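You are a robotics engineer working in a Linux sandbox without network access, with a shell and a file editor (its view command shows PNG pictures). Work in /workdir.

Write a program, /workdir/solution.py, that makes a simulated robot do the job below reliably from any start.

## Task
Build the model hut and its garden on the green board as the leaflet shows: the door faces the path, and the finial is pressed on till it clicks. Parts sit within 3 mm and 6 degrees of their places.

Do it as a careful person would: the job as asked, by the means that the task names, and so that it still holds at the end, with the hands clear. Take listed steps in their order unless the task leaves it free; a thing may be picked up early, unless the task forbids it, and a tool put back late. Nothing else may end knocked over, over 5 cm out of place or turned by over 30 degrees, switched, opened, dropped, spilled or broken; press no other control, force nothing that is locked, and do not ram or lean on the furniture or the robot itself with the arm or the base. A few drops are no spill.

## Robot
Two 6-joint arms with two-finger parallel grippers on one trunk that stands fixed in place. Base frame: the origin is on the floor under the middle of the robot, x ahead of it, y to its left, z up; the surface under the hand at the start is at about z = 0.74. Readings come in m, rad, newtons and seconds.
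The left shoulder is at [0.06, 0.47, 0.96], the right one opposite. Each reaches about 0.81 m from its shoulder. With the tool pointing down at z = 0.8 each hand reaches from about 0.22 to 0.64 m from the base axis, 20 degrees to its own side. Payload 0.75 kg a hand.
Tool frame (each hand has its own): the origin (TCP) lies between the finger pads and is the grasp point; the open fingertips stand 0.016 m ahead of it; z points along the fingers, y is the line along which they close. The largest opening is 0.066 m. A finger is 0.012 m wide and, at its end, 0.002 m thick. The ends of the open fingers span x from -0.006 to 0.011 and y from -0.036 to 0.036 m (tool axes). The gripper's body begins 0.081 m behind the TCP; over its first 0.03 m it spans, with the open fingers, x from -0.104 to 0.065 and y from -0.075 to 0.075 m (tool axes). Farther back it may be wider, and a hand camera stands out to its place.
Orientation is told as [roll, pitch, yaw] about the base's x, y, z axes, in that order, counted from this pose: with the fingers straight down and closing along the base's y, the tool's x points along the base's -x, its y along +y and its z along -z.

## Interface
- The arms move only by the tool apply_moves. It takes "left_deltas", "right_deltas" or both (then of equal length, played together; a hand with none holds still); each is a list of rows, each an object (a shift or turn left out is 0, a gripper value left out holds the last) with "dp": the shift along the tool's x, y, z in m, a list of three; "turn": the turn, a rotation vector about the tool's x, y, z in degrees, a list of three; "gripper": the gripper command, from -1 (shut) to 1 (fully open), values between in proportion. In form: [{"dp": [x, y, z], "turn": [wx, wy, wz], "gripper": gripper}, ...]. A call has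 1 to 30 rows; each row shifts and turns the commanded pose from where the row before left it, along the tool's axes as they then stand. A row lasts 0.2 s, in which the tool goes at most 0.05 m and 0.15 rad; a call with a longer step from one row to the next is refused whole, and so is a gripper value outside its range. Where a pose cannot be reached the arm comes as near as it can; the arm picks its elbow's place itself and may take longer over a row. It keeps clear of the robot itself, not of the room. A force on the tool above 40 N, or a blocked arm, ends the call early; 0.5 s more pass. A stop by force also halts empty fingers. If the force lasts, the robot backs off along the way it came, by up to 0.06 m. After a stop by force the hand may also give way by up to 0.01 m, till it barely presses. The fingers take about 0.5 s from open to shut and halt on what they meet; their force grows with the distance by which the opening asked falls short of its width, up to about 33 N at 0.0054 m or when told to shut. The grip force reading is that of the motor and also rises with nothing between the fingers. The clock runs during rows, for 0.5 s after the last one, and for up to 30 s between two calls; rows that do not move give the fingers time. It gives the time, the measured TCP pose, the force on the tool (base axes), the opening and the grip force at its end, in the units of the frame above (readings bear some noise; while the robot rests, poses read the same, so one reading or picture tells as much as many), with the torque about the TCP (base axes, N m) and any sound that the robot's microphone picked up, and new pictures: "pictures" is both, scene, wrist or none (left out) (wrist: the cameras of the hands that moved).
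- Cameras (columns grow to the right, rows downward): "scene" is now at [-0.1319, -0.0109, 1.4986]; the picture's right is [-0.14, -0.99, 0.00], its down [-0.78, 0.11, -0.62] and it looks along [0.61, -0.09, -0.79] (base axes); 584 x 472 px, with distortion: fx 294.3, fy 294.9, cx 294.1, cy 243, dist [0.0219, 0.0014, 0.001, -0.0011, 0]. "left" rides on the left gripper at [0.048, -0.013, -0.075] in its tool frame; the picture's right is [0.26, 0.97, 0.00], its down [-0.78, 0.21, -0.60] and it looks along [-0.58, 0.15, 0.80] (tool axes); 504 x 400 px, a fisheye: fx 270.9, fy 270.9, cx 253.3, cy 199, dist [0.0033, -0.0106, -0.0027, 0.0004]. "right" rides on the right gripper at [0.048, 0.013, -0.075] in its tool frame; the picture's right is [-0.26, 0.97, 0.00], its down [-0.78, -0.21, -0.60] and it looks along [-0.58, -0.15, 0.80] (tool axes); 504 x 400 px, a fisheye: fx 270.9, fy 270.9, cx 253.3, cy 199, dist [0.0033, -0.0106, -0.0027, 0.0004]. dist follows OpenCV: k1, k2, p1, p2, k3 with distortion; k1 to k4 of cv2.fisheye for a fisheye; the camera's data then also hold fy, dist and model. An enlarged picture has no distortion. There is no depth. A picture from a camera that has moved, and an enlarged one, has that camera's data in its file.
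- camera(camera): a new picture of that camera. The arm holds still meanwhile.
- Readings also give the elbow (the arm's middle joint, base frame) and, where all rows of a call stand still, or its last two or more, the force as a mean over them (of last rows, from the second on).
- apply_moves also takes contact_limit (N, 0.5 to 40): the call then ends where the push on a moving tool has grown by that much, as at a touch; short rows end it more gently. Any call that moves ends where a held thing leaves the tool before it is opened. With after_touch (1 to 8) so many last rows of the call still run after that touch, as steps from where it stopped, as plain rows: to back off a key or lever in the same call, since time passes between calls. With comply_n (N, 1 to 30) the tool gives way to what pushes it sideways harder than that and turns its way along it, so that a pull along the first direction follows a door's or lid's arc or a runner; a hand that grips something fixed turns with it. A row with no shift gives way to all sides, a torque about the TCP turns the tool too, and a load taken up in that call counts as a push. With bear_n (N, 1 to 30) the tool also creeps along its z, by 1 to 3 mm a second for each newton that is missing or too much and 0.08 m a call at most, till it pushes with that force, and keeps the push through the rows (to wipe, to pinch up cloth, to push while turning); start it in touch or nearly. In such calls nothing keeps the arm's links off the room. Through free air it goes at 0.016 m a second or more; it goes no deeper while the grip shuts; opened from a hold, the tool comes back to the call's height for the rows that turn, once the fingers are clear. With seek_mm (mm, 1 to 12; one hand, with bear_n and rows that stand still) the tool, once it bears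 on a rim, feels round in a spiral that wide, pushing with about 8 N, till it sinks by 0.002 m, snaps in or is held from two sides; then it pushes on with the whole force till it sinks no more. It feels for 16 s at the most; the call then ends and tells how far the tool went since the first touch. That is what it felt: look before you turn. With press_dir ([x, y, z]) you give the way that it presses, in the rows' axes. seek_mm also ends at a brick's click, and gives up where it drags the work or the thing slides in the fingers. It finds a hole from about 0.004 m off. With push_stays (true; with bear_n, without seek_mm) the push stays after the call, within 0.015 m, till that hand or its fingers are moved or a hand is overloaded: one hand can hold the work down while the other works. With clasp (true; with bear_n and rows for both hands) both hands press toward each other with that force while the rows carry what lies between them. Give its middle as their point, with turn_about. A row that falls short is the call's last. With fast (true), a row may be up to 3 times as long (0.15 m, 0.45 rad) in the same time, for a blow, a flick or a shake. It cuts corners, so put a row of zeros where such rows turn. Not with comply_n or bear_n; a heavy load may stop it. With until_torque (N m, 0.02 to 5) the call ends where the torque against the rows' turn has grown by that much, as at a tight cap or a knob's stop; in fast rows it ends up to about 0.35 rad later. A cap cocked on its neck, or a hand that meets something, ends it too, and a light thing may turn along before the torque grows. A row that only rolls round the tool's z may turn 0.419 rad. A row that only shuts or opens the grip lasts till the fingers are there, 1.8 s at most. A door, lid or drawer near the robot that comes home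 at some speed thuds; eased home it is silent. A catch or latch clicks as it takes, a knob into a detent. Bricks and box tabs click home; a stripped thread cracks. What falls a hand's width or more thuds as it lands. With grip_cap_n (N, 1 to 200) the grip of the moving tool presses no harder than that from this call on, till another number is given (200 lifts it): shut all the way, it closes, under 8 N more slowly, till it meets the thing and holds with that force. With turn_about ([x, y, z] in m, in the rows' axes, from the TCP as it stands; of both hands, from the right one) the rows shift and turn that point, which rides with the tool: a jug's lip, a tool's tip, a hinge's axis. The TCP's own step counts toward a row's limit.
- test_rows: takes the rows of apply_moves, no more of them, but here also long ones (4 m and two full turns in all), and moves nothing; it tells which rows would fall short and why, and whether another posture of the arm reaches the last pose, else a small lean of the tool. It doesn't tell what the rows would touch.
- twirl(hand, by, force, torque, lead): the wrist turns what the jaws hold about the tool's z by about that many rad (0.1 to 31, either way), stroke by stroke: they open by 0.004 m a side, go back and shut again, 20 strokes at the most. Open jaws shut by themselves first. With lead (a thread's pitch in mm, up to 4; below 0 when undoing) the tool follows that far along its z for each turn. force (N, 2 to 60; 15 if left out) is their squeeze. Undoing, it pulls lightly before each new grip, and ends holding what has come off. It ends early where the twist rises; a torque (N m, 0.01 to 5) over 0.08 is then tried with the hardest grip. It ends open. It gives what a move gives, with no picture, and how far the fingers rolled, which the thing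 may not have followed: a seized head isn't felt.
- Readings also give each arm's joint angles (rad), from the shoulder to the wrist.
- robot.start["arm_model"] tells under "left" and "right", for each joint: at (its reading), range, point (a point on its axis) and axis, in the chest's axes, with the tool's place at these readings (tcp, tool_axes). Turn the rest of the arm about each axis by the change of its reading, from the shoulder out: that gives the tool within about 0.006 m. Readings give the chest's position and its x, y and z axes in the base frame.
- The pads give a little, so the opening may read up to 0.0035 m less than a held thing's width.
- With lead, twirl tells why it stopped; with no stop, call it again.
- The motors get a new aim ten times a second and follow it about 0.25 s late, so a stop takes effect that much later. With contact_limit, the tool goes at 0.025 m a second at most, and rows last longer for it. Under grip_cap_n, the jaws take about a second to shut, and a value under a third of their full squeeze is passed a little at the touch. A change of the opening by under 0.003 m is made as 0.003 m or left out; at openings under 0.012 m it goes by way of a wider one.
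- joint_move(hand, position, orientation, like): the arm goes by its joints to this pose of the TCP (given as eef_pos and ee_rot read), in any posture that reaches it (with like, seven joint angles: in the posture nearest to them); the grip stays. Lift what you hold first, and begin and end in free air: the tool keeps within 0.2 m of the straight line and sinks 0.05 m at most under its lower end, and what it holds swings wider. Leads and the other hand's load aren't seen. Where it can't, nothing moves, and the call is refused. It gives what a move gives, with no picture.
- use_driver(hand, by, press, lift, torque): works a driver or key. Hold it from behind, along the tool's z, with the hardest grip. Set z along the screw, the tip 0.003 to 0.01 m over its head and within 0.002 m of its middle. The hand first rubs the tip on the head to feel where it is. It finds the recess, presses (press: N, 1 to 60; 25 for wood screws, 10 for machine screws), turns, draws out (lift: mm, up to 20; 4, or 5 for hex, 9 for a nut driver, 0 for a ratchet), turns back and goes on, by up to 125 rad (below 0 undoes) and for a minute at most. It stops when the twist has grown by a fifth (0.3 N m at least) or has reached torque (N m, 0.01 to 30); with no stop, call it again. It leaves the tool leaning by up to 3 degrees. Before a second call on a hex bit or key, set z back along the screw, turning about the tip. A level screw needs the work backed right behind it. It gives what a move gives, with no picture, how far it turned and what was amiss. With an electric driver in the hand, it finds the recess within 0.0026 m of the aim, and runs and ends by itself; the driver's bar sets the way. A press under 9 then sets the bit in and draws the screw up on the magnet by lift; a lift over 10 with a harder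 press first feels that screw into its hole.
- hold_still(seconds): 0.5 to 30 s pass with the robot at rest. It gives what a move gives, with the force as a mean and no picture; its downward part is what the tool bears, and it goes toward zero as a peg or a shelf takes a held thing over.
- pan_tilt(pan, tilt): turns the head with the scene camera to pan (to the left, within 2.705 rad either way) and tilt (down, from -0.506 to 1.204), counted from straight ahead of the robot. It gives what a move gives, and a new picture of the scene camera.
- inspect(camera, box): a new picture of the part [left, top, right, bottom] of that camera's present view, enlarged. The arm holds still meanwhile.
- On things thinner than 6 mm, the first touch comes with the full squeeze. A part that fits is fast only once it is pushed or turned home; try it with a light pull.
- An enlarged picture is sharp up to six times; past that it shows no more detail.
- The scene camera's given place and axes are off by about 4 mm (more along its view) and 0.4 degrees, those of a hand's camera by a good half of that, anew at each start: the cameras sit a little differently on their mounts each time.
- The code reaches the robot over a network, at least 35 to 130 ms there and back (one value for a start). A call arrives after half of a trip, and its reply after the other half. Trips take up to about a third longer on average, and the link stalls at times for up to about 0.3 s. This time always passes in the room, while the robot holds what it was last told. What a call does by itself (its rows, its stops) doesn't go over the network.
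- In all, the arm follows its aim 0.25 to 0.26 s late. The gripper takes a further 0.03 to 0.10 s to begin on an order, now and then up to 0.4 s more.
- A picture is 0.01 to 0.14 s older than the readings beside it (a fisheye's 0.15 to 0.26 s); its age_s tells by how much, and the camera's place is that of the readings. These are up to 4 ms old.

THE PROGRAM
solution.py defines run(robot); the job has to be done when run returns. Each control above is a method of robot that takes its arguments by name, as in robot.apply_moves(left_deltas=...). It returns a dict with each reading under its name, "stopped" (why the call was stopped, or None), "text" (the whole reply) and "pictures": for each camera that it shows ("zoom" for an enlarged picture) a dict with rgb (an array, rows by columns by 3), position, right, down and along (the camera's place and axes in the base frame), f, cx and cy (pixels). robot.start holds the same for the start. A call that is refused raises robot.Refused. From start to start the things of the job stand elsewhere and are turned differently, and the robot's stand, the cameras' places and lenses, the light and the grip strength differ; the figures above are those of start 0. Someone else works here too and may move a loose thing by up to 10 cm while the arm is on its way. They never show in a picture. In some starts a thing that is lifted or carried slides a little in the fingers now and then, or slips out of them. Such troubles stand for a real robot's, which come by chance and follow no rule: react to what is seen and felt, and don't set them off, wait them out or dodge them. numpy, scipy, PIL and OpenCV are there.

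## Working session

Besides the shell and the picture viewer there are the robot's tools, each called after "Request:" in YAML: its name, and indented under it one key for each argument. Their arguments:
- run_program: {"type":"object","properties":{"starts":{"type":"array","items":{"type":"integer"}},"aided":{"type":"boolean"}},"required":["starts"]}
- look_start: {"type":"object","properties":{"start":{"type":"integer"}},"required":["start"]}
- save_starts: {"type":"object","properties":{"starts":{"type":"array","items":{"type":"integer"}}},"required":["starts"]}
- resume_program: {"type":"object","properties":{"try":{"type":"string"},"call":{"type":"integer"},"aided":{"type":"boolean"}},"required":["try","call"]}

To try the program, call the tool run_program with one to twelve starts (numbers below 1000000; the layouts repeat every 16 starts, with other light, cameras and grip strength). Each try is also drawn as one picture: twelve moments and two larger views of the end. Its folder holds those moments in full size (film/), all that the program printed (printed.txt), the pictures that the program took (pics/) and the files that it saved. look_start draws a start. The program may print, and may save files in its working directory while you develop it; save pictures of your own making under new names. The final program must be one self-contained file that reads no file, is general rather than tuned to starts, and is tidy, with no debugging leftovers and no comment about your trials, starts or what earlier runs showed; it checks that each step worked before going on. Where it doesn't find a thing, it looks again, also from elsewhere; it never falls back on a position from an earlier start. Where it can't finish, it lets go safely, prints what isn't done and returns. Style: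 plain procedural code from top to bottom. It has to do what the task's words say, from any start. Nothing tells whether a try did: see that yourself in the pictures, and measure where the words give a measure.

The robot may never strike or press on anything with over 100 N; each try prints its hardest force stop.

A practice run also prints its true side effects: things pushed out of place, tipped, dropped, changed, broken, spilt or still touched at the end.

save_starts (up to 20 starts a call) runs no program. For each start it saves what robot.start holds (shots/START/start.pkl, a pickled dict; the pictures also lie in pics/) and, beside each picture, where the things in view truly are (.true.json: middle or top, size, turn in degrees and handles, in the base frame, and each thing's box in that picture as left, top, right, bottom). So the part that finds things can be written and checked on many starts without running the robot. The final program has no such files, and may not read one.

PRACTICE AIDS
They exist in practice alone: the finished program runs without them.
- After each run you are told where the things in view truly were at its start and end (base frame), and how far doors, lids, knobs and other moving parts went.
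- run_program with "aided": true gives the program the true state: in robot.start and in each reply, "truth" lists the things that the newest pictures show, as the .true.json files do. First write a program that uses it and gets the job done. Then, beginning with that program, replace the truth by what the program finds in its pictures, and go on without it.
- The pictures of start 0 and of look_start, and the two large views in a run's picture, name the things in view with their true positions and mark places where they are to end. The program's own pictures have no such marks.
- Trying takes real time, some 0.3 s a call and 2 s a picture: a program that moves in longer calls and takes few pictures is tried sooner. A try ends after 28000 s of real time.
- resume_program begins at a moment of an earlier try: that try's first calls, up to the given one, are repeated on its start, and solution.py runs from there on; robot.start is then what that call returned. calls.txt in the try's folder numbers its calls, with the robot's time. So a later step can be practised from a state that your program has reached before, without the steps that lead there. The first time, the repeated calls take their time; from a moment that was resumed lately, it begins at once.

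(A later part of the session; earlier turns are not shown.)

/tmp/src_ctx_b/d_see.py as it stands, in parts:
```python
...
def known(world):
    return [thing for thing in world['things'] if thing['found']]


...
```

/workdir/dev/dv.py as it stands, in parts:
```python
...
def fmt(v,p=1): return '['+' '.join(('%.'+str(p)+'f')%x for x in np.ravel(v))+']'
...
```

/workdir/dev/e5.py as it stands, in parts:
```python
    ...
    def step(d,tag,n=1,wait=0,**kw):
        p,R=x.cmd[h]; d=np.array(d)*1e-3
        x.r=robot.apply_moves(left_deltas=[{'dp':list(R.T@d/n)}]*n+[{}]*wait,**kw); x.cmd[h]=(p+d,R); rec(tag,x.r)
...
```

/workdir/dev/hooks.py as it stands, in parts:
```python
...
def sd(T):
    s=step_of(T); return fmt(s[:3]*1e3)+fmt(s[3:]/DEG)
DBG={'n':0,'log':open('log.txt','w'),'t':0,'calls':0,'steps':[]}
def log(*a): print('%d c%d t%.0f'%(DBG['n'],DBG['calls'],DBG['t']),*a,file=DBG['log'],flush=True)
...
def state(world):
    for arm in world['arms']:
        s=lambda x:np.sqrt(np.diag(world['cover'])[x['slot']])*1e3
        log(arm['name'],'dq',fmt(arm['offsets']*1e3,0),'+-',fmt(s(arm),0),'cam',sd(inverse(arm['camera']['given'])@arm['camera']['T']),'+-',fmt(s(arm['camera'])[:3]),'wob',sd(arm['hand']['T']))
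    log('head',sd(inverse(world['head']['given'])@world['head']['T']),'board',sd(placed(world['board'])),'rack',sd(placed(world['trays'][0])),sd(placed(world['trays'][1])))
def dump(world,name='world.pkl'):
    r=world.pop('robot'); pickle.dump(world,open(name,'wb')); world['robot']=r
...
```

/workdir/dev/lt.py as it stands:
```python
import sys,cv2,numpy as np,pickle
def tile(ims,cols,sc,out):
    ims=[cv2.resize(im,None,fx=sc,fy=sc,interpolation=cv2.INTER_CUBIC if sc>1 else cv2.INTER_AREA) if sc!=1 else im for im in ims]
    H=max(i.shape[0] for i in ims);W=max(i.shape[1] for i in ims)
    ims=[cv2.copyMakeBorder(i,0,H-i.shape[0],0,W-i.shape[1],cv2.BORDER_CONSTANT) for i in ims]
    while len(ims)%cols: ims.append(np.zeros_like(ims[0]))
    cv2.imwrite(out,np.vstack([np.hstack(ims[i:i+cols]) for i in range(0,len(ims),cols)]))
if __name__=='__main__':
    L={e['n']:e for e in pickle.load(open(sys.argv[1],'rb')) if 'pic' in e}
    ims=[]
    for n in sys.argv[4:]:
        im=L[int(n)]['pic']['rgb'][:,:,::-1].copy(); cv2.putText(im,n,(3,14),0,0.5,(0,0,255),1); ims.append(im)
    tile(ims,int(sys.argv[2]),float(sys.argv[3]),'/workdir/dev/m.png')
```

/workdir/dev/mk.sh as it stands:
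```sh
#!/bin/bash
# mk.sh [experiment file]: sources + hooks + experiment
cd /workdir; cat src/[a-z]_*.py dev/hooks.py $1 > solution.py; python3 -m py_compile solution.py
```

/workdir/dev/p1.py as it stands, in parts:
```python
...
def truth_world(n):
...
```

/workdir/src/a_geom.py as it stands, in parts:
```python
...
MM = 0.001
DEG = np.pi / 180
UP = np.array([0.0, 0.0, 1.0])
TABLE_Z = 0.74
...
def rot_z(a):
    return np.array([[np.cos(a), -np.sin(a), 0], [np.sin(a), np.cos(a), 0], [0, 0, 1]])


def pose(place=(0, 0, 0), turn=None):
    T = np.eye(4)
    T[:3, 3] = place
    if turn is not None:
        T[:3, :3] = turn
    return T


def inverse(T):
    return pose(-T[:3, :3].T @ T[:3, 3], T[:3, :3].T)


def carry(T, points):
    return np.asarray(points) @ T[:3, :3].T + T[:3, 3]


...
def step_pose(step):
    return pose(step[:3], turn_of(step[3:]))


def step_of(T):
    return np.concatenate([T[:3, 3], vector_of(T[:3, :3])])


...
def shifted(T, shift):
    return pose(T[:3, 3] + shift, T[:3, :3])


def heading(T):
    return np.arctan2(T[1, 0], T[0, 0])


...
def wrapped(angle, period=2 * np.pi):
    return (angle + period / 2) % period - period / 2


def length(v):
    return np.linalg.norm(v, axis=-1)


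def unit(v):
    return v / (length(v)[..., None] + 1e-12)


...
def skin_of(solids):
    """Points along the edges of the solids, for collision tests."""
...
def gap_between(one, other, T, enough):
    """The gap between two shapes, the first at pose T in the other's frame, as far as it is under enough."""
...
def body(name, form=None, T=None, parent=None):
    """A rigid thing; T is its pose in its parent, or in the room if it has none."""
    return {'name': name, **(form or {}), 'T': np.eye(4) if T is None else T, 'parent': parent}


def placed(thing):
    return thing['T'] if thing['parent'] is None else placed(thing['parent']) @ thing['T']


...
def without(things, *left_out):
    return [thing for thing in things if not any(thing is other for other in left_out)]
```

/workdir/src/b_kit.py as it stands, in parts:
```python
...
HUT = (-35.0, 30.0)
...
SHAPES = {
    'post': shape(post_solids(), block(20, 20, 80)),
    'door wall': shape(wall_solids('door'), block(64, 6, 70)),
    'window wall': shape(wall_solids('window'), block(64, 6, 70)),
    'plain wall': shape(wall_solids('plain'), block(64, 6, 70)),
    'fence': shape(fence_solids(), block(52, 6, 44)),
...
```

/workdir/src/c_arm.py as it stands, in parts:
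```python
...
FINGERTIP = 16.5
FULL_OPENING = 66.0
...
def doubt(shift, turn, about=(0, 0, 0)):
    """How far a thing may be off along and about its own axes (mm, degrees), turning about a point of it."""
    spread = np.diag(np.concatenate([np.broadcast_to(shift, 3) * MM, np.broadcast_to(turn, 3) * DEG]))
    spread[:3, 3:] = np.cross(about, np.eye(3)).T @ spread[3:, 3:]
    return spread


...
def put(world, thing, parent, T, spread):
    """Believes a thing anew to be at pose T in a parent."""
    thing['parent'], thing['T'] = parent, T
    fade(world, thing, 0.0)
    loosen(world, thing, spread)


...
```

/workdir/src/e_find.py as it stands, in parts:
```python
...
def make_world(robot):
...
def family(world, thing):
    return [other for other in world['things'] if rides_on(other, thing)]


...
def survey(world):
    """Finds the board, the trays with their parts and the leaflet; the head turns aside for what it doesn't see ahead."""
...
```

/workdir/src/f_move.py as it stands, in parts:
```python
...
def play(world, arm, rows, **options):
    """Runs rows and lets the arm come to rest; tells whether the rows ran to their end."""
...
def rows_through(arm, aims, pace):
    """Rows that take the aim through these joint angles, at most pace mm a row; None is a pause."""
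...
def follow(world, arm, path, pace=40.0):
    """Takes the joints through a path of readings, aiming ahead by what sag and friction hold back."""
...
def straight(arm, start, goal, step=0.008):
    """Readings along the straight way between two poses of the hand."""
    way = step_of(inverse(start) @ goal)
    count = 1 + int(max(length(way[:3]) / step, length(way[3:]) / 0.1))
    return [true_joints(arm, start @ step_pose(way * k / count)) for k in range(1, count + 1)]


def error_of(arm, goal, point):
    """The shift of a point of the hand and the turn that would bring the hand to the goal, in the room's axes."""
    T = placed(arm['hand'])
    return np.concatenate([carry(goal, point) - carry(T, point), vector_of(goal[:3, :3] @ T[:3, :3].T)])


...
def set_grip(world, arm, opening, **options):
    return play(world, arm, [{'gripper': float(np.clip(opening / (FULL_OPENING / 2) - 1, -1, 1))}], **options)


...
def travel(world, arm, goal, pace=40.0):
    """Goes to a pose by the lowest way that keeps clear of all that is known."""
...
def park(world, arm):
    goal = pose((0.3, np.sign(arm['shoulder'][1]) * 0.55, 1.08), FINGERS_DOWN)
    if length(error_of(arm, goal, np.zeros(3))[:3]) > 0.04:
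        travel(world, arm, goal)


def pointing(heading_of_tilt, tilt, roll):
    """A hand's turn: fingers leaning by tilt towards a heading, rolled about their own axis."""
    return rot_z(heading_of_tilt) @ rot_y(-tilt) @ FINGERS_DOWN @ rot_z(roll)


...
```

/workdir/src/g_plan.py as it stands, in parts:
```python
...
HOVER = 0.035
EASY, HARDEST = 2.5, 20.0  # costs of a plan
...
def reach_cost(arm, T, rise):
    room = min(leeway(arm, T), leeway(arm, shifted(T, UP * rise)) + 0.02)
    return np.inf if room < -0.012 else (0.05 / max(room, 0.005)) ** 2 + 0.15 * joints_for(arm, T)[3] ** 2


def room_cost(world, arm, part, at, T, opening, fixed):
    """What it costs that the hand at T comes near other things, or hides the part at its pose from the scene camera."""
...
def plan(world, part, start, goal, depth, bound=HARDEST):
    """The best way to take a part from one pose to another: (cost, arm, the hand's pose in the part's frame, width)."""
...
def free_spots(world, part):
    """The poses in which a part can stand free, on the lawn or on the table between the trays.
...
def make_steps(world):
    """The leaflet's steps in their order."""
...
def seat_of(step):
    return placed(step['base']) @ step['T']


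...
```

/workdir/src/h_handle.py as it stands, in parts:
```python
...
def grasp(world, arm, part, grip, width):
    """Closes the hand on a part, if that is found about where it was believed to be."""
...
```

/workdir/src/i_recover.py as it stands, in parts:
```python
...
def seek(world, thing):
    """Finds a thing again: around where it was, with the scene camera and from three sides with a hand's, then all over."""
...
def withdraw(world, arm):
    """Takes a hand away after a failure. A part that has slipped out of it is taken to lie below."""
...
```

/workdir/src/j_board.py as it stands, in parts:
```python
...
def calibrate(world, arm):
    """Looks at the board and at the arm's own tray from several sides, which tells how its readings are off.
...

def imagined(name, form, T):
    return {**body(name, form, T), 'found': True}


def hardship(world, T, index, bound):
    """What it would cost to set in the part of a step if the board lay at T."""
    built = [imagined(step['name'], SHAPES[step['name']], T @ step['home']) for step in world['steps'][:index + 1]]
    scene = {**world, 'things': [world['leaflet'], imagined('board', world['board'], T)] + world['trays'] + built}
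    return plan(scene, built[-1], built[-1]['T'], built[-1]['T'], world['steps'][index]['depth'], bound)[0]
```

```bash
cd /workdir; cat dev/p3.py; echo ------; cat dev/p1.py; echo -----; cat dev/s.py; ls dev | tr '\n' ' '; ls runs | tail -15; ls shots | tr '\n' ' '
```

```text
exec(open('/workdir/dev/p1.py').read().split("if __name__")[0])
for n in map(int,sys.argv[1:]):
    w=truth_world(n); w['steps']=make_steps(w); B=placed(w['board']); t=time.time()
    c=[hardship(w,B,k,40) for k in range(19)]
    print(n,'%.0fs'%(time.time()-t),fmt(c),flush=True)
    if max(c)>6:
        order=np.argsort(c)[::-1]; res=[]
        others=[(x,inverse(placed(x))) for x in w['trays']+[w['leaflet']]]
        for turn in (-25,-12,0,12,25):
            row=''
            for d in [(0,0)]+[tuple(rot_z(a*DEG)[:2,0]*0.044) for a in (90,135,180,225,270)]:
                T=pose(B[:3,3]+(*d,0),rot_z(turn*DEG)@B[:3,:3])
                gap=min(gap_between(w['board'],f,b@T,0.05) for f,b in others)
                if gap<0.004: row+='    -  '; continue
                worst=0
                for k in order[:7]:
                    worst=max(worst,hardship(w,T,k,20))
                    if worst>=20: break
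                row+=' %5.1f '%worst
            print('   turn %3d'%turn,row,'%.0fs'%(time.time()-t),flush=True)
------
exec(open('/workdir/dev/dv.py').read())
import json
def truth_world(n):
    st=pickle.load(open(f'/workdir/shots/{n}/start.pkl','rb')); tr=json.load(open(f'/workdir/shots/{n}/pics/000_scene.true.json'))
    tr=tr['things'] if isinstance(tr,dict) else tr
    w=make_world(Fake(st,[])); w['head']['T']=pose((-0.13,0,1.5))
    g=lambda k:[t for t in tr if k in t['name']]
    P=lambda t,z:pose((t['centre'][0],t['centre'][1],z),rot_z(t['yaw']*DEG))
    w['board']['T']=P(g('board')[0],0.74)
    for k,at in (('door wall',(55,-5)),('plain wall',(55,60)),('barrel',(-55,-125))):
        if g(k): w['trays'][0]['T']=P(g(k)[0],0.74)@pose((-at[0]*MM,-at[1]*MM,0)); break
    w['trays'][1]['T']=P(g('medium')[0],0.74)@pose((0.06,0.075,0)); miss=[]
    w['leaflet']['T']=pose((w['board']['T'][0,3]+0.2,w['board']['T'][1,3],0.74),rot_z(-np.pi/2))
    for t in w['things']: t['found']=True
    for p in miss: p['found']=False
    return w
if __name__=='__main__':
  for n in map(int,sys.argv[1:]):
    w=truth_world(n); out=[]; t=time.time(); free=list(w['parts'])
    for st in make_steps(w):
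        part=[p for p in free if p['name']==st['name']][0]; free=without(free,part)
        d=lambda c,arm,G,width:'XX' if arm is None else '%s%d%s(%.1f)'%(arm['name'][0],round(np.arcsin(G[2,0])/DEG),'e' if width==52 else '',c)
        if part['found']:
            p=plan(w,part,placed(part),seat_of(st),st['depth']); txt=d(*p)
            if p[0]>2.5:
                spot,first=plan_via(w,part,seat_of(st),st['depth'],p[0]-0.5)
                if spot is not None: txt+='>'+d(*first)+'@'+d(*plan(w,part,spot,seat_of(st),st['depth']))
                else: txt+='['+d(*plan(w,part,pose((0.3,0,0.9)),seat_of(st),st['depth']))+']'
                out.append(st['name'][0]+st['name'][-1]+':'+txt)
        part['parent'],part['T'],part['found']=st['base'],st['T'],True
        if st['name']=='finial':
            arm,G=plan_press(w,part); T=placed(part)@G; out.append('P:%s%.0f(%.2f)'%(arm['name'][0],np.arccos(-T[2,2])/DEG,leeway(arm,T)))
    print(n,'%.0fs'%(time.time()-t),' '.join(out),flush=True)
-----
import sys,glob,re
full=len(sys.argv)>2
for d in sorted(glob.glob('/workdir/runs/'+sys.argv[1]+'*')):
    rows=[]; cur=None; end=''
    for l in open(d+'/log.txt'):
        w=l.split(); t=' '.join(w[3:])
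        if t.startswith('END'):
            m=re.findall(r'(\w\w)\[(\S+) (\S+) (\S+)\]',t); end=w[2]+' '+' '.join('%s[%s %s %s]'%x for x in m if float(x[1])>1.6 or abs(float(x[2]))>1.6 or float(x[3])>2)
        elif t.startswith('> grasp'):
            cur={'s':'%s %s %s:'%(w[0],w[1],t[8:].replace('left','L').replace('right','R').replace(' tilt ','/')),'odd':False,'low':1,'n':0,'name':t[8:].replace('left ','').replace('right ','')[:2]}; rows.append(cur); fits=[]
        elif cur is None:
            if t.startswith('fit') and 'False' in t: print('  early F',w[0],end='')
        elif t.startswith('< grasp'):
            if w[5]!='True': cur['s']+=' GRASPFAIL '+w[6]; cur['odd']=True
        elif t.startswith('< lift False'): cur['s']+=' LIFTFAIL'; cur['odd']=True
        elif t.startswith('< sink'): cur['s']+=' s%.0f'%(float(w[5])*1e3); cur['n']+=1
        elif t.startswith('< press'): cur['s']+=' press '+' '.join(w[6:]); cur['odd']|='snap' not in t; cur['name']+='P'
        elif t.startswith('> place') and 'via' in t: cur['s']+=' via'; cur['name']+='v'
        elif t.startswith('< place'): cur['s']+=' '+' '.join(w[5:]); cur['odd']|=w[5]!='True'
        elif t.startswith('< seek') and ('board' not in t or 'False' in t) or t.startswith('> set_aside'): cur['s']+=' <%s %s>'%(w[0],t[2:]); cur['odd']=True
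        elif t.startswith('fit'):
            if 'False' in t:
                fits.append(int(w[0]))
                if fits[-3:]==[int(w[0])-2,int(w[0])-1,int(w[0])]: cur['s']+=' F'+w[0]; cur['odd']=True; fits=[]
        elif (t.startswith('REPLY') and 'snap' not in t) or t.startswith('!'): cur['s']+=' {'+t.replace('REPLY ','')[:70]+'}'; cur['odd']=True
    print(d.split('/')[-1][9:],' '.join(r['name']+(str(r['n']) if r['n']!=1 else '') for r in rows),'|',end,open(d+'/printed.txt').read().strip()[:400].replace('The hut and its garden are built.','OK'))
    for r in rows:
        if full or r['odd'] or r['n']>3: print('   ',r['s'][:420])
a1.py a2.py a3.py a4.py a5.py a6.py a7.py a8.py a9.py ba.py c1.py dv.py e10.py e11.py e12.py e13.py e14.py e2.py e3.py e4.py e5.py e6.py e7.py e8.py e9.py hooks.py lt.py m.png m2.png mk.sh mont.py p1.py p2.py p3.py par1.pkl poses.pkl prof.py r1.py r2.py r3.py s.py t1.py t10.py t11.py t12.py t2.py t3.py t4.py t5.py t6.py t7.py t8.py t9.py tile.py v.py xlib.py 021_start41
021_start43
021_start44
021_start45
021_start46
022_start48
022_start49
022_start51
022_start52
022_start53
022_start55
022_start57
022_start59
022_start60
022_start61
0 1 10 11 12 13 14 15 2 3 4 5 6 7 8 9 
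```

View /workdir/shots/15/pics/000_scene.png

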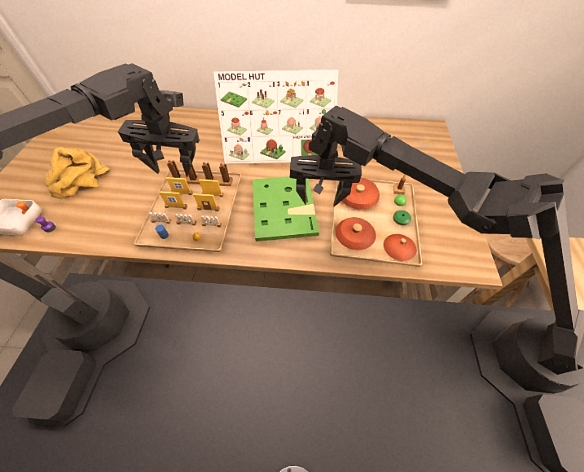

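```bash
cd /workdir; cat dev/dv.py | head -30; cat > dev/p4.py <<'E'
exec(open('/workdir/dev/p1.py').read().split("if __name__")[0])
for n in map(int,sys.argv[1:]):
    w=truth_world(n); w['steps']=make_steps(w); B=placed(w['board']); t=time.time()
    c=[hardship(w,B,k,40) for k in range(19)]
    print(n,'%.0fs'%(time.time()-t),fmt(c),flush=True)
    order=np.argsort(c)[::-1]
    others=[(x,inverse(placed(x))) for x in w['trays']+[w['leaflet']]]
    print('front of trays',[round(carry(placed(x),x['skin'])[:,0].min(),3) for x in w['trays']],'board',carry(B,w['board']['skin'])[:,0].min())
    for turn in (-25,-12,0,12):
        for side in (-0.02,0,0.02):
            row=''
            for d in (0.044,0.06,0.08,0.1):
                T=pose(B[:3,3]+(-d,side,0),rot_z(turn*DEG)@B[:3,:3])
                gap=min(gap_between(w['board'],f,b@T,0.05) for f,b in others)
                if gap<0.0: row+='      -          '; continue
                row+=' %2.0f'%(gap*1e3)+fmt([min(hardship(w,T,k,20),99) for k in order[:3]],0)
            print('   turn %3d side %3d'%(turn,side*1e3),row,flush=True)
E
OMP_NUM_THREADS=1 python3 dev/p4.py 15 & OMP_NUM_THREADS=1 python3 dev/p1.py 7 8 10 > /tmp/o1.txt; wait; cat /tmp/o1.txt
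```

```text
import sys,glob,pickle,time
for f in sorted(glob.glob('/workdir/src/[a-y]_*.py')): exec(compile(open(f).read(),f,'exec'))
sys.path.insert(0,'/workdir/dev')
from lt import tile
np.set_printoptions(linewidth=200,suppress=True,precision=2)
def overlay(view,groups,sc=1.5,label=''):
    im=cv2.resize(np.clip(view['rgb'][:,:,::-1],0,255).astype(np.uint8),None,fx=sc,fy=sc,interpolation=cv2.INTER_CUBIC)
    cs,_=cv2.findContours(cv2.resize(view['hidden'],None,fx=sc,fy=sc,interpolation=0),cv2.RETR_LIST,cv2.CHAIN_APPROX_SIMPLE)
    cv2.drawContours(im,cs,-1,(255,128,0),1)
    for e in groups:
        if e['view'] is not view or not len(e['owner']): continue
        sp=pixels(view,edge_places(e))
        like=e.get('like',np.ones(len(sp)))
        for p,l,c in zip(sp,like,e['coloured']):
            col=((255,0,0) if c else (255,255,0)) if l>0.3 else ((0,0,255) if c else (255,0,255))
            cv2.circle(im,tuple((((p+0.5)*sc-0.5)*16).astype(int)),14,col,-1,cv2.LINE_AA,4)
    cv2.putText(im,label,(3,16),0,0.55,(0,0,255),2)
    return im
def fmt(v,p=1): return '['+' '.join(('%.'+str(p)+'f')%x for x in np.ravel(v))+']'
def sd(T):
    s=step_of(T); return fmt(s[:3]*1e3)+'mm '+fmt(s[3:]/DEG,2)+'deg'
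def start0():
    board=body('board',board_solids(),pose((0.44,-0.047,0.74),rot_z(-86*DEG)))
    rack=body('rack',rack_solids(),pose((0.395,0.255,0.74),rot_z(-90*DEG)))
    parts=[body(k,SHAPES[k],pose(np.array([x,y,4])*MM),rack) for k,x,y in RACK]
    for k,x,y in [('large roof',0.476,-0.301),('medium roof',0.312,-0.317),('small roof',0.296,-0.456),('trunk',0.538,-0.434),('wide crown',0.406,-0.452),('small crown',0.482,-0.441)]:
        parts.append(body(k,SHAPES[k],pose((x,y,0.744),rot_z(-83*DEG))))
    stand=body('stand',stand_solids(),pose((0.538,-0.434,0.744),rot_z(-83*DEG)))
    return board,rack,stand,parts
def plot(series,label='',W=700,H=130):
15 8s [0.5 0.2 0.8 0.4 0.3 0.4 0.5 0.3 0.3 0.5 0.3 0.6 1.4 1.6 1.5 1.2 40.0 40.0 40.0]
front of trays [np.float64(0.325), np.float64(0.326)] board 0.3743075666141492
   turn -25 side -20  21[4 20 2] 21[3 20 2] 20[3 20 2] 19[2 3 2]
   turn -25 side   0  39[17 20 2] 39[4 20 2] 38[3 4 2] 38[3 3 2]
   turn -25 side  20  21[20 6 2] 22[19 4 2] 21[4 3 2] 24[3 2 2]
   turn -12 side -20  41[20 20 2] 41[18 20 2] 40[10 20 2] 40[3 10 2]
   turn -12 side   0  50[20 20 2] 50[20 20 2] 50[18 14 2] 50[7 3 2]
   turn -12 side  20  49[20 20 2] 50[20 8 2] 50[15 4 2] 50[14 2 2]
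   turn   0 side -20  16[20 20 20] 15[20 20 2] 16[20 20 1] 18[15 20 1]
   turn   0 side   0  34[20 20 20] 33[20 20 20] 36[15 20 2] 35[14 4 1]
   turn   0 side  20  27[20 20 20] 27[16 20 20] 27[14 4 6] 27[10 2 2]
   turn  12 side -20       -                -                -                -          
   turn  12 side   0  17[20 20 20] 15[20 20 20] 15[14 20 20] 15[6 20 20]
   turn  12 side  20   8[20 20 20]  9[14 20 20]  8[14 12 20]  8[3 2 20]
7 24s pt:XX>l-12(0.6)@r54(7.3) P:l24(0.14) fe:l-30(14.0)>l-18e(0.5)@r-12(0.7) bl:l-42(9.3)>l-6(0.2)@r-12(1.1)
8 60s P:l0(0.28) tk:XX>r-12(0.3)@l-30(1.9) wn:XX[l18(1.0)] sn:XX>r-30(1.9)@l-18(2.6) fe:XX>l-6(0.8)@r-24e(1.6) fe:XX>l-6(0.8)@r-24(4.5) bl:XX>l36(5.2)@r36(8.0)
10 116s dl:XX>l-6(0.6)@r-12(0.8) P:l12(0.14) tk:XX>r-18(0.3)@l-30(1.5) wn:XX>r0(0.8)@l30(1.9) sn:XX>r0(1.3)@l-12(1.9) fe:XX>l6(1.2)@r-12e(1.1) fe:XX[XX] fe:XX[XX] bl:XX[XX]
```

```bash
cd /workdir; cp -r src /tmp/src_ctx_c; cat > dev/e15.py <<'E'

def board_grips():
    for (x, y, across), flip, tilt in product(((0, -38, 0), (0, 38, 0), (-38, 0, 90), (38, 0, 90)), (0, 180), np.radians(np.arange(-24, 25, 8))):
        turn = pointing((across + flip - 90) * DEG, tilt, 0)
        tip = np.array([HUT[0] + x, HUT[1] + y, 12.5 + 5 * abs(np.sin(tilt))]) + turn[:, 2] * (1, 1, 0) * 3
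        yield pose((tip - turn[:, 2] * FINGERTIP) * MM, turn), 55.2, (tilt / 0.4) ** 2

def drag(world, goal):
    board = world['board']
    start = placed(board)
    fixed = [(thing, inverse(placed(thing))) for thing in without(known(world), board)]
    ways = [(cost + sum(reach_cost(arm, T @ grip, HOVER) + room_cost(world, arm, board, T, T @ grip, FULL_OPENING, fixed) for T in (start, goal)),
             arm, grip, width) for arm in world['arms'] for grip, width, cost in board_grips()]
    cost, arm, grip, width = min(ways, key=lambda way: way[0])
    log('drag', cost, arm['name'], sd(grip))
    if grasp(world, arm, board, grip, width):
        before = placed(arm['hand'])
        follow(world, arm, straight(arm, before, goal @ inverse(start) @ before), 6.0)
        log('dragged', fmt(arm['force']), arm['opening'], sd(placed(board)), sd(goal))
        T = placed(board)
        put(world, board, None, pose(T[:3, 3] * (1, 1, 0) + UP * TABLE_Z, rot_z(heading(T))), doubt((3, 3, 0.2), (0.05, 0.05, 2)))
        arm['holds'] = None
    withdraw(world, arm)
    seek(world, board)

def _run(robot):
    world = make_world(robot)
    world['steps'] = make_steps(world)
    for arm in world['arms']:
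        park(world, arm)
    survey(world)
    for arm in world['arms'][::-1]:
        calibrate(world, arm)
    dump(world,'w%d.pkl'%DBG['calls']); log('DUMP')
    B = placed(world['board'])
    drag(world, pose(B[:3,3]+(-0.085,0,0), rot_z(-34*DEG)@B[:3,:3]))
    state(world)
E
dev/mk.sh dev/e15.py
```

```text
(no output)
```

Request:
run_program:
  starts: [15]

```text
start 15: the program ran to its end; ended at 182 s after 78 calls; force stops 0; side effects: none; picture: runs/023_start15/film.png
truly, at the start (base frame, m): green garden board middle [0.521, 0.098, 0.75], turned 11.0 degrees; grooved corner post middle [0.62, 0.495, 0.784], turned -90.0 degrees; grooved corner post middle [0.62, 0.435, 0.784], turned -90.0 degrees; grooved corner post middle [0.62, 0.375, 0.784], turned -90.0 degrees; grooved corner post middle [0.62, 0.315, 0.784], turned -90.0 degrees; plain wall panel middle [0.555, 0.35, 0.779], turned -90.0 degrees; window wall panel middle [0.49, 0.46, 0.779], turned -90.0 degrees; window wall panel middle [0.555, 0.46, 0.779], turned -90.0 degrees; door wall panel middle [0.49, 0.35, 0.779], turned -90.0 degrees; large roof tier middle [0.595, -0.156, 0.765], turned -93.0 degrees; medium roof tier middle [0.431, -0.141, 0.761], turned -93.0 degrees; small roof tier middle [0.39, -0.275, 0.763], turned -93.0 degrees; tree trunk middle [0.632, -0.298, 0.791], turned -93.0 degrees; wide tree crown middle [0.499, -0.292, 0.756], turned -93.0 degrees; small tree crown middle [0.575, -0.295, 0.758], turned -93.0 degrees; rain barrel middle [0.37, 0.46, 0.765], turned -90.0 degrees
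truly, at the end (base frame, m): green garden board middle [0.448, 0.114, 0.75], turned -16.0 degrees; grooved corner post middle [0.62, 0.495, 0.784], turned -90.0 degrees; grooved corner post middle [0.62, 0.435, 0.784], turned -90.0 degrees; grooved corner post middle [0.62, 0.375, 0.784], turned -90.0 degrees; grooved corner post middle [0.62, 0.315, 0.784], turned -90.0 degrees; plain wall panel middle [0.555, 0.35, 0.779], turned -90.0 degrees; window wall panel middle [0.49, 0.46, 0.779], turned -90.0 degrees; window wall panel middle [0.555, 0.46, 0.779], turned -90.0 degrees; door wall panel middle [0.49, 0.35, 0.779], turned -90.0 degrees; large roof tier middle [0.595, -0.156, 0.765], turned -93.0 degrees; medium roof tier middle [0.431, -0.141, 0.761], turned -93.0 degrees; small roof tier middle [0.39, -0.275, 0.763], turned -93.0 degrees; tree trunk middle [0.632, -0.298, 0.791], turned -93.0 degrees; wide tree crown middle [0.499, -0.292, 0.756], turned -93.0 degrees; small tree crown middle [0.575, -0.295, 0.758], turned -93.0 degrees; rain barrel middle [0.37, 0.46, 0.765], turned -90.0 degrees
```

```bash
cd /workdir; grep -n -A60 DUMP runs/023_start15/log.txt | cut -c1-220
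```

```text
26:25 c59 t147 DUMP
27-25 c59 t147 drag 0.5110697994190146 left [-73.0 30.0 29.0][0.0 180.0 0.0]
28-25 c59 t147 > grasp left board tilt 0
29-26 c64 t155 fit ['l', 'l', 's'] True 0.6s board 0.96/632 [-0.2 -0.0 -0.0][-0.0 0.0 -0.0] |
30-26 c64 t155 > line_up [-0.3 3.3 34.4][1.0 0.4 -0.5]
31-26 c65 t158 < line_up True [-0.6 0.8 13.9][0.5 -0.2 0.2]
32-27 c68 t158 fit ['l', 'l', 's'] True 0.4s board 0.98/581 [-0.0 -0.0 -0.0][-0.0 0.0 0.0] |
33-27 c69 t160   cr [0.6 -0.9 -5.0] ()  left [1.2 -0.4 1.2] sl [-0.4 1.0 0.7 -0.6 -0.9 -0.4] F [-1 1 4] w65.9
34-27 c70 t162   cr [1.2 -0.4 -5.0] ()  left [-0.1 0.9 -1.3] sl [0.2 1.1 -1.0 -0.2 0.9 0.1] F [-11 10 3] w65.9
35-27 c71 t163   cr [-0.1 0.9 -3.8] ()  left [-0.7 -0.5 -0.0] sl [0.5 1.0 -1.0 -0.7 -0.4 -0.4] F [-10 9 4] w65.9
36-27 c72 t165 < grasp True w55.0 [0.9 0.0 -0.1][0.0 -0.1 0.0]
37-27 c74 t173 dragged [13.6 -8.5 -9.3] 55.4 [453.1 116.7 740.5][0.7 -0.4 -17.8] [438.7 104.3 739.9][0.0 0.0 -22.3]
38-27 c74 t173 > withdraw 
39-27 c77 t182 < withdraw None 
40-27 c77 t182 > seek board[453 117 740]
41-28 c78 t182 fit ['s'] True 0.4s board 0.96/365 [-3.0 1.7 -0.0][0.0 0.0 2.2] |
42-28 c78 t182 < seek True board[450.7 119.2 740.0][0.0 0.0 -15.6]
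43-28 c78 t182 left dq [-12 7 -8 66 9 -22] +- [1 2 3 1 1 5] cam [-0.5 -1.7 1.3][-0.0 0.0 0.0] +- [0.3 0.3 0.5] wob [0.0 -0.0 -0.0][-0.0 -0.0 0.0]
44-28 c78 t182 right dq [-2 -2 7 33 -48 -31] +- [1 2 3 1 2 5] cam [0.4 0.6 -3.9][-0.1 0.1 0.0] +- [0.3 0.3 0.5] wob [-0.0 0.0 0.0][-0.0 0.0 0.0]
45-28 c78 t182 head [-0.4 -3.7 1.1][0.1 -0.5 -0.5] board [450.7 119.2 740.0][0.0 0.0 -15.6] rack [495.6 410.9 739.9][-0.0 0.0 -89.6] [507.1 -200.3 740.1][-0.0 0.0 -93.0]
46-28 c78 t182 END
```

View /workdir/runs/023_start15/film.png

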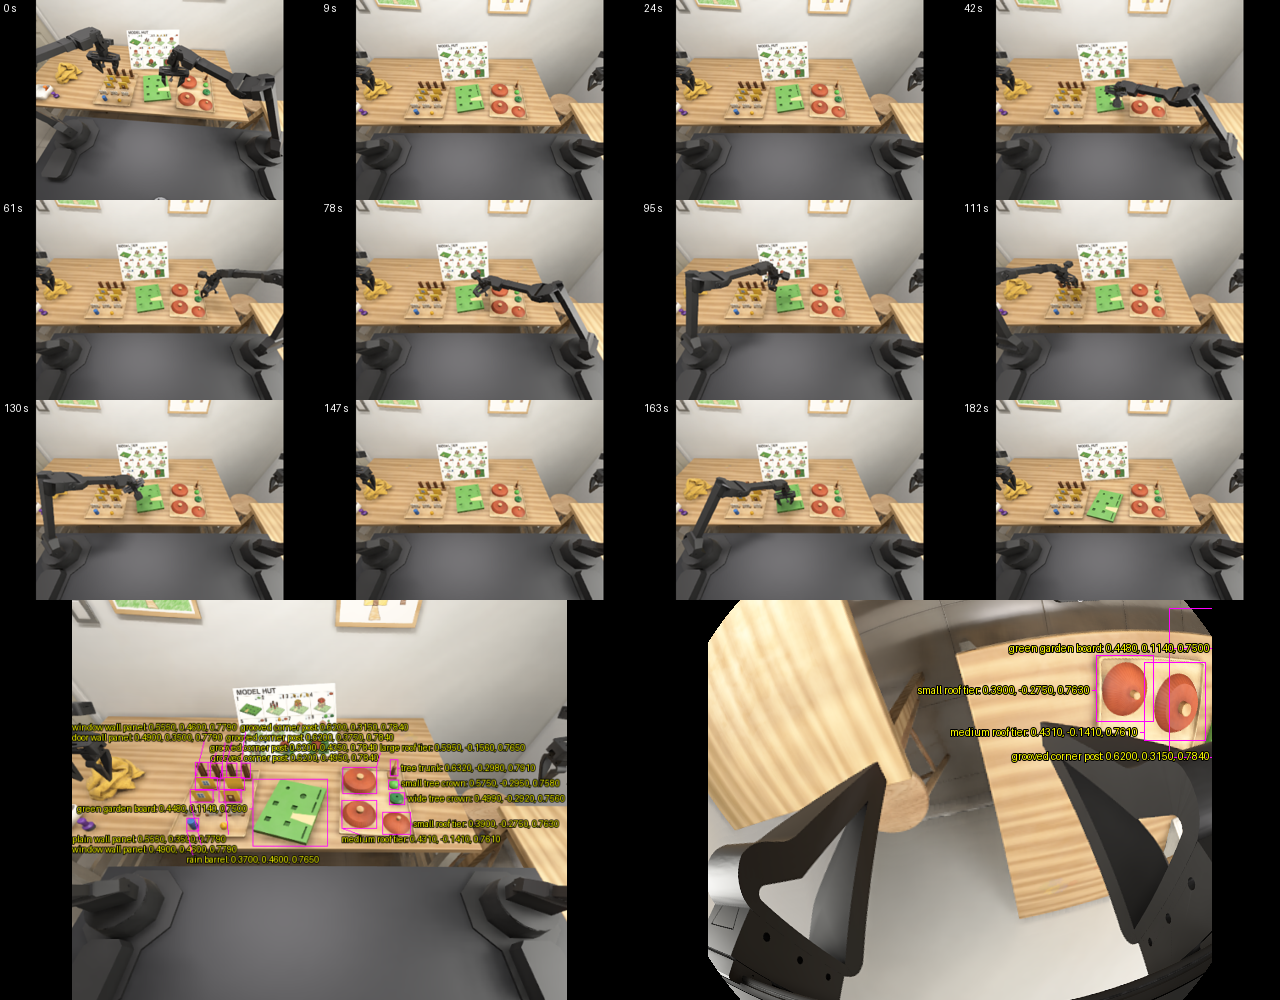

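```bash
cd /workdir; awk '/^7[2-7] /{p=1} /^78 /{p=0} p' runs/023_start15/texts.txt | grep -v -E '^(right|chest|head|left_elbow)' | cut -c1-200
```

```text
72 apply_moves t: 165.0
left_eef_pos: [0.4439, 0.1146, 0.7708]
left_ee_rot: [-0.028, 0.044, 0.23]
left_force: [-0.4, -0.5, 6.1]
left_mean force: [-3.08, 2.46, 4.88]
left_moment: [0.48, 0.25, -0.08]
left_gripper_width: 0.055
left_grasp_force: 23.5
left_joint angles: [0.728, 0.834, 0.0, 1.25, 0.059, 1.061, 0.929]
left joints allow a turn about the tool's z of: [3.84, -2.094]
73 apply_moves t: 170.8
left_eef_pos: [0.4021, 0.157, 0.7709]
left_ee_rot: [-0.033, 0.018, -0.175]
left_force: [14.0, -9.8, -10.0]
left_moment: [0.17, 0.2, 0.6]
left_gripper_width: 0.0554
left_grasp_force: 23.6
left_joint angles: [0.724, 0.66, 0.0, 1.597, 0.049, 0.883, 0.518]
left joints allow a turn about the tool's z of: [3.491, -2.618]
74 apply_moves t: 173.2
left_eef_pos: [0.3905, 0.1634, 0.7711]
left_ee_rot: [-0.035, 0.009, -0.278]
left_force: [11.7, -6.8, -9.9]
left_mean force: [13.55, -8.52, -9.26]
left_moment: [0.04, 0.24, 0.6]
left_gripper_width: 0.0554
left_grasp_force: 24.2
left_joint angles: [0.731, 0.625, 0.0, 1.667, 0.049, 0.843, 0.421]
left joints allow a turn about the tool's z of: [3.316, -2.618]
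75 apply_moves t: 174.9
left_eef_pos: [0.3902, 0.1624, 0.7726]
left_ee_rot: [-0.037, 0.003, -0.326]
left_force: [9.6, -4.6, -8.3]
left_mean force: [10.57, -5.82, -8.04]
left_moment: [0.08, -0.04, 0.12]
left_gripper_width: 0.0656
left_grasp_force: 0.0
left_joint angles: [0.735, 0.62, 0.0, 1.669, 0.047, 0.843, 0.377]
left joints allow a turn about the tool's z of: [3.316, -2.618]
76 apply_moves t: 177.7
left_eef_pos: [0.3834, 0.1567, 0.8405]
left_ee_rot: [-0.044, 0.01, -0.361]
left_force: [1.2, -2.2, -8.0]
left_mean force: [1.49, -1.26, -7.91]
left_moment: [-0.1, -0.29, -0.04]
left_gripper_width: 0.0659
left_grasp_force: 0.1
left_joint angles: [0.75, 0.489, 0.0, 1.632, 0.052, 1.016, 0.361]
left joints allow a turn about the tool's z of: [3.316, -2.618]
77 apply_moves t: 182.1
left_eef_pos: [0.2995, 0.5389, 1.0795]
left_ee_rot: [-0.07, -0.03, -0.016]
left_force: [8.9, 3.4, 3.7]
left_mean force: [8.25, 2.54, 3.23]
left_moment: [0.22, -0.21, 0.05]
left_gripper_width: 0.0659
left_grasp_force: 0.1
left_joint angles: [-0.34, -0.365, 0.0, 1.878, 0.077, 1.625, -0.354]
left joints allow a turn about the tool's z of: [2.618, -3.316]
```

```bash
cd /workdir; python3 - <<'E'
s=open('src/j_board.py').read()
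s=s[:s.index('def imagined')]+'''def imagined(name, form, T):
    return {**body(name, form, T), 'found': True}


def hardship(world, T, index, bound):
    """What it would cost to set in the part of a step if the board lay at T; infinite from the bound on."""
    built = [imagined(step['name'], SHAPES[step['name']], T @ step['home']) for step in world['steps'][:index + 1]]
    scene = {**world, 'things': [world['leaflet'], imagined('board', world['board'], T)] + world['trays'] + built}
    cost, arm, _, _ = plan(scene, built[-1], built[-1]['T'], built[-1]['T'], world['steps'][index]['depth'], bound)
    return np.inf if arm is None else cost


def free_to_slide(world, goal):
    board = world['board']
    way = step_of(inverse(placed(board)) @ goal)
    others = [(thing, inverse(placed(thing))) for thing in without(known(world), *family(world, board))]
    gaps = [min(gap_between(board, other, back @ placed(board) @ step_pose(way * share), 0.012) for other, back in others)
            for share in np.linspace(0, 1, 5)]
    return min(gaps) > gaps[0] - 0.001 and gaps[-1] > 0.008


def easier_pose(world):
    """If a seat is hard to reach, a pose of the board nearby that makes it easier. The trays tell how far the table goes."""
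    now = placed(world['board'])
    costs = {k: hardship(world, now, k, HARDEST) for k, step in enumerate(world['steps']) if step['part'] is None}
    best = min(max(costs.values()), HARDEST) - 1.0, None
    front = max(carry(placed(tray), tray['skin'])[:, 0].min() for tray in world['trays'])
    turned_so_far = wrapped(heading(now) - heading(world['berth'])) / DEG
    options = [(0.8 * (np.hypot(back, side) > 0.045) + 6 * np.hypot(back, side) + 0.01 * abs(turn),
                pose(now[:3, 3] + (-back, side, 0), rot_z(turn * DEG) @ now[:3, :3]))
               for back, side, turn in product((0.0, 0.035, 0.065, 0.095, 0.13), (-0.05, -0.02, 0.0, 0.02, 0.05), range(-24, 25, 12))
               if now[0, 3] - back >= min(front + 0.1, now[0, 3]) and abs(turned_so_far + turn) < 26]
    for effort, T in sorted(options, key=lambda option: option[0]):
        worst = 0.0 if effort + EASY < best[0] and free_to_slide(world, T) else np.inf
        for k in sorted(costs, key=costs.get, reverse=True):
            if worst < np.inf:
                cost = hardship(world, T, k, best[0] - effort)
                worst, costs[k] = max(worst, cost), max(costs[k], cost)
        best = best if worst == np.inf else (effort + worst, T)
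    return best[1]


def web_grips():
    """Poses of a hand with its fingertips in two post holes, in the board's frame, each with a cost."""
    for towards, flip, tilt in product(np.arange(4) * np.pi / 2, (0, np.pi), np.radians(np.arange(-24, 25, 8))):
        turn = pointing(towards + flip, tilt, 0)
        tip = np.array([*HUT, 12.5 + 5 * abs(np.sin(tilt))]) + 38 * rot_z(towards)[:, 0] + 3 * turn[:, 2] * (1, 1, 0)
        yield pose((tip - turn[:, 2] * FINGERTIP) * MM, turn), (tilt / 0.4) ** 2


def edge_grips(way):
    """Poses of a hand with its fingertips against the edge that is behind when the board goes this way."""
    half = np.array([0.13, 0.1, 0.0])
    inward = np.sign(way) * np.eye(3)[np.argmax(np.abs(way[:2]) / half[:2])]
    edge = np.clip(-way * (half @ np.abs(inward)) / (way @ inward), -half + 0.04, half - 0.04)
    edge = np.where(inward == 0, edge * (1, 1, 0), -inward * (half + 0.005)) + UP * 0.009
    for flip, tilt in product((0, np.pi), np.radians(np.arange(8, 49, 8))):
        turn = pointing(np.arctan2(inward[1], inward[0]), tilt, flip)
        yield pose(edge - turn[:, 2] * FINGERTIP * MM, turn), (tilt / 0.7) ** 2


def plan_slide(world, grips, goal):
    """The arm and the grip that suit best for sliding the board to a pose, if any do."""
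    board = world['board']
    fixed = [(thing, inverse(placed(thing))) for thing in without(known(world), board)]
    best = HARDEST, None, None
    for (grip, cost), arm in product(grips, world['arms']):
        cost += reach_cost(arm, placed(board) @ grip, HOVER) + reach_cost(arm, goal @ grip, HOVER)
        if cost < best[0]:
            cost += room_cost(world, arm, board, placed(board), placed(board) @ grip, FULL_OPENING, fixed)
            best = (cost, arm, grip) if cost < best[0] else best
    return best[1:] if free_to_slide(world, goal) else (None, None)


def slide(world, arm, grip, goal):
    """Moves the hand, and the board with it. The aim is then set on by what the hand lags, unless that is too much."""
    for _ in range(3):
        path = [q + arm['lead'] for q in straight(arm, placed(arm['hand']), goal @ grip)]
        if not play(world, arm, rows_through(arm, path, 6.0)) or length(error_of(arm, goal @ grip, np.zeros(3))[:3]) > 0.035:
            break
    follow(world, arm, [arm['q']], 6.0)
    T = placed(arm['hand']) @ inverse(grip)
    put(world, world['board'], None, pose((*T[:2, 3], TABLE_Z), rot_z(heading(T))), doubt((3, 3, 0.2), (0.05, 0.05, 2)))
    arm['holds'] = None


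def draw_near(world):
    """Slides the board to where the hands reach all its seats, unless they do already."""
    board = world['board']
    for _ in range(3):
        world['berth'] = world['berth'] if world['drawn'] else placed(board)
        goal = easier_pose(world)
        arm, grip = (None, None) if goal is None else plan_slide(world, web_grips(), goal)
        if arm is None:
            return
        if grasp(world, arm, board, grip, 55.2):
            slide(world, arm, inverse(board['T']), goal)
            world['drawn'] = True
        withdraw(world, arm)
        if not seek(world, board):
            return


def push_back(world):
    """Pushes the board back to near where it was drawn from."""
    board = world['board']
    for _ in range(3):
        way = (world['berth'] - placed(board))[:3, 3]
        if not (world['drawn'] and board['found'] and length(way) > 0.042):
            return
        goal = shifted(placed(board), way - 0.015 * unit(way))
        arm, grip = plan_slide(world, edge_grips(way @ placed(board)[:3, :3]), goal)
        if arm is None:
            return
        behind, arm['width'] = shifted(placed(board) @ grip, -0.012 * unit(way)), FULL_OPENING
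        set_grip(world, arm, FULL_OPENING)
        if travel(world, arm, shifted(behind, UP * HOVER)) and follow(world, arm, straight(arm, placed(arm['hand']), behind), 8.0):
            slide(world, arm, grip, goal)
            follow(world, arm, straight(arm, placed(arm['hand']), shifted(placed(arm['hand']), -0.015 * unit(way))), 8.0)
        withdraw(world, arm)
        seek(world, board)
'''
open('src/j_board.py','w').write(s)
s=open('dev/p1.py').read()
s=s.replace("""    for st in make_steps(w):
""","""    w['steps']=make_steps(w); B=w['berth']=placed(w['board']); T=easier_pose(w)
    if T is not None:
        arm,G=plan_slide(w,web_grips(),T); w['board']['T']=T
        out.append('DRAG %s %.0f %s %.0fs'%(fmt((T-B)[:2,3]*1e3,0),(heading(T)-heading(B))/DEG,arm and arm['name'],time.time()-t))
    for st in w['steps']:
""")
s=s.replace("""    print(n,'%.0fs'""","""    way=(B-placed(w['board']))[:3,3]
    if length(way)>0.042:
        arm,G=plan_slide(w,edge_grips(way@placed(w['board'])[:3,:3]),shifted(placed(w['board']),way-0.015*unit(way))); out.append('PUSH %s %s'%(arm and arm['name'],arm and sd(G)))
    print(n,'%.0fs'""")
open('dev/p1.py','w').write(s)
E
OMP_NUM_THREADS=1 python3 dev/p1.py 15 7 > /tmp/o2.txt 2>&1 & OMP_NUM_THREADS=1 python3 dev/p1.py 8 10 > /tmp/o1.txt 2>&1; wait; cat /tmp/o1.txt /tmp/o2.txt
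```

```text
8 129s DRAG [-35 0] 0 left 42s P:l0(0.39) tk:XX>r-12(0.3)@l-30(1.7) wn:XX>r-42(4.9)@l-36(4.4) sn:r-42(16.3)>r-30(1.8)@l30(6.1) fe:XX>l18e(1.9)@r-24e(1.7) fe:XX>l18e(1.9)@r-18(2.6) bl:XX>l-24(1.6)@r-36(2.3)
10 114s DRAG [-35 0] -24 left 44s P:l4(0.13) tk:XX>r-18(0.3)@l-36(2.0) wn:XX[l24(1.5)] sn:r-42(7.1)>r-18(1.3)@l-30(2.7) fe:l-36(2.7)[r-24e(1.3)] fe:XX>l-18(1.4)@r-24e(1.0) fe:XX>l-18(1.4)@r-18(1.8) bl:XX>l-24(1.3)@r-36(1.6)
15 174s DRAG [-95 20] -24 left 102s P:l0(0.54) tk:XX>r-18(0.5)@l0(0.7) wn:XX>r-6(0.8)@l-6(1.0) sn:XX>r-12(1.3)@l-6(1.4) fe:l6e(4.7)>l-6(0.8)@r-24e(1.2) bl:l0(7.3)>l-6(0.3)@r-42(2.4) PUSH left [-143.7 -2.5 23.0]mm [173.03 0.00 49.61]deg
7 39s DRAG [-35 0] 0 left 26s pt:l42(2.7)[r-42(2.0)] P:l16(0.11) bl:l-42(8.7)>l-36(1.9)@r-12(1.2)
```

```bash
cd /workdir; cat > dev/p5.py <<'E'
exec(open('/workdir/dev/p1.py').read().split("if __name__")[0])
n=int(sys.argv[1]); back,side,turn=map(float,sys.argv[2:5]); idx=int(sys.argv[5])
w=truth_world(n); w['steps']=make_steps(w); B=placed(w['board']); w['board']['T']=pose(B[:3,3]+(-back*MM,side*MM,0),rot_z(turn*DEG)@B[:3,:3])
free=list(w['parts'])
for k,st in enumerate(w['steps']):
    part=[p for p in free if p['name']==st['name']][0]; free=without(free,part)
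    if k==idx: break
    part['parent'],part['T']=st['base'],st['T']
S=1400; P=lambda p:(int(500-(p[1]-0.03)*S),int(620-(p[0]-0.22)*S))
im=np.full((640,1000,3),255,np.uint8)
for t in w['things']:
    pts=np.array([P(p) for p in carry(placed(t),t['skin'])]); cv2.polylines(im,[cv2.convexHull(pts)],True,(90,90,90),1)
for p in carry(placed(w['board']),skin_of([s for s in w['board']['solids'] if s['stuff']=='hole'])): cv2.circle(im,P(p),1,(0,120,0),-1)
tried=[]
for T in free_spots(w,part):
    cv2.circle(im,P(T[:3,3]),2,(255,0,0),-1)
    if all(length((T-o)[:2,3])>0.03 for o in tried):
        tried.append(T)
        a=plan(w,part,placed(part),T,0.0); b=plan(w,part,T,seat_of(st),st['depth'])
        cv2.putText(im,'%.0f/%.0f'%(a[0],b[0]),(P(T[:3,3])[0]-18,P(T[:3,3])[1]),0,0.38,(0,0,255),1)
cv2.imwrite('dev/m%s.png'%sys.argv[1],im)
E
OMP_NUM_THREADS=1 python3 dev/p5.py 8 35 0 0 13 & OMP_NUM_THREADS=1 python3 dev/p5.py 10 35 0 -24 13; wait; python3 -c "
import cv2,numpy as np
cv2.imwrite('dev/m.png',np.vstack([cv2.imread('dev/m8.png'),cv2.imread('dev/m10.png')]))"
```

```text
(no output)
```

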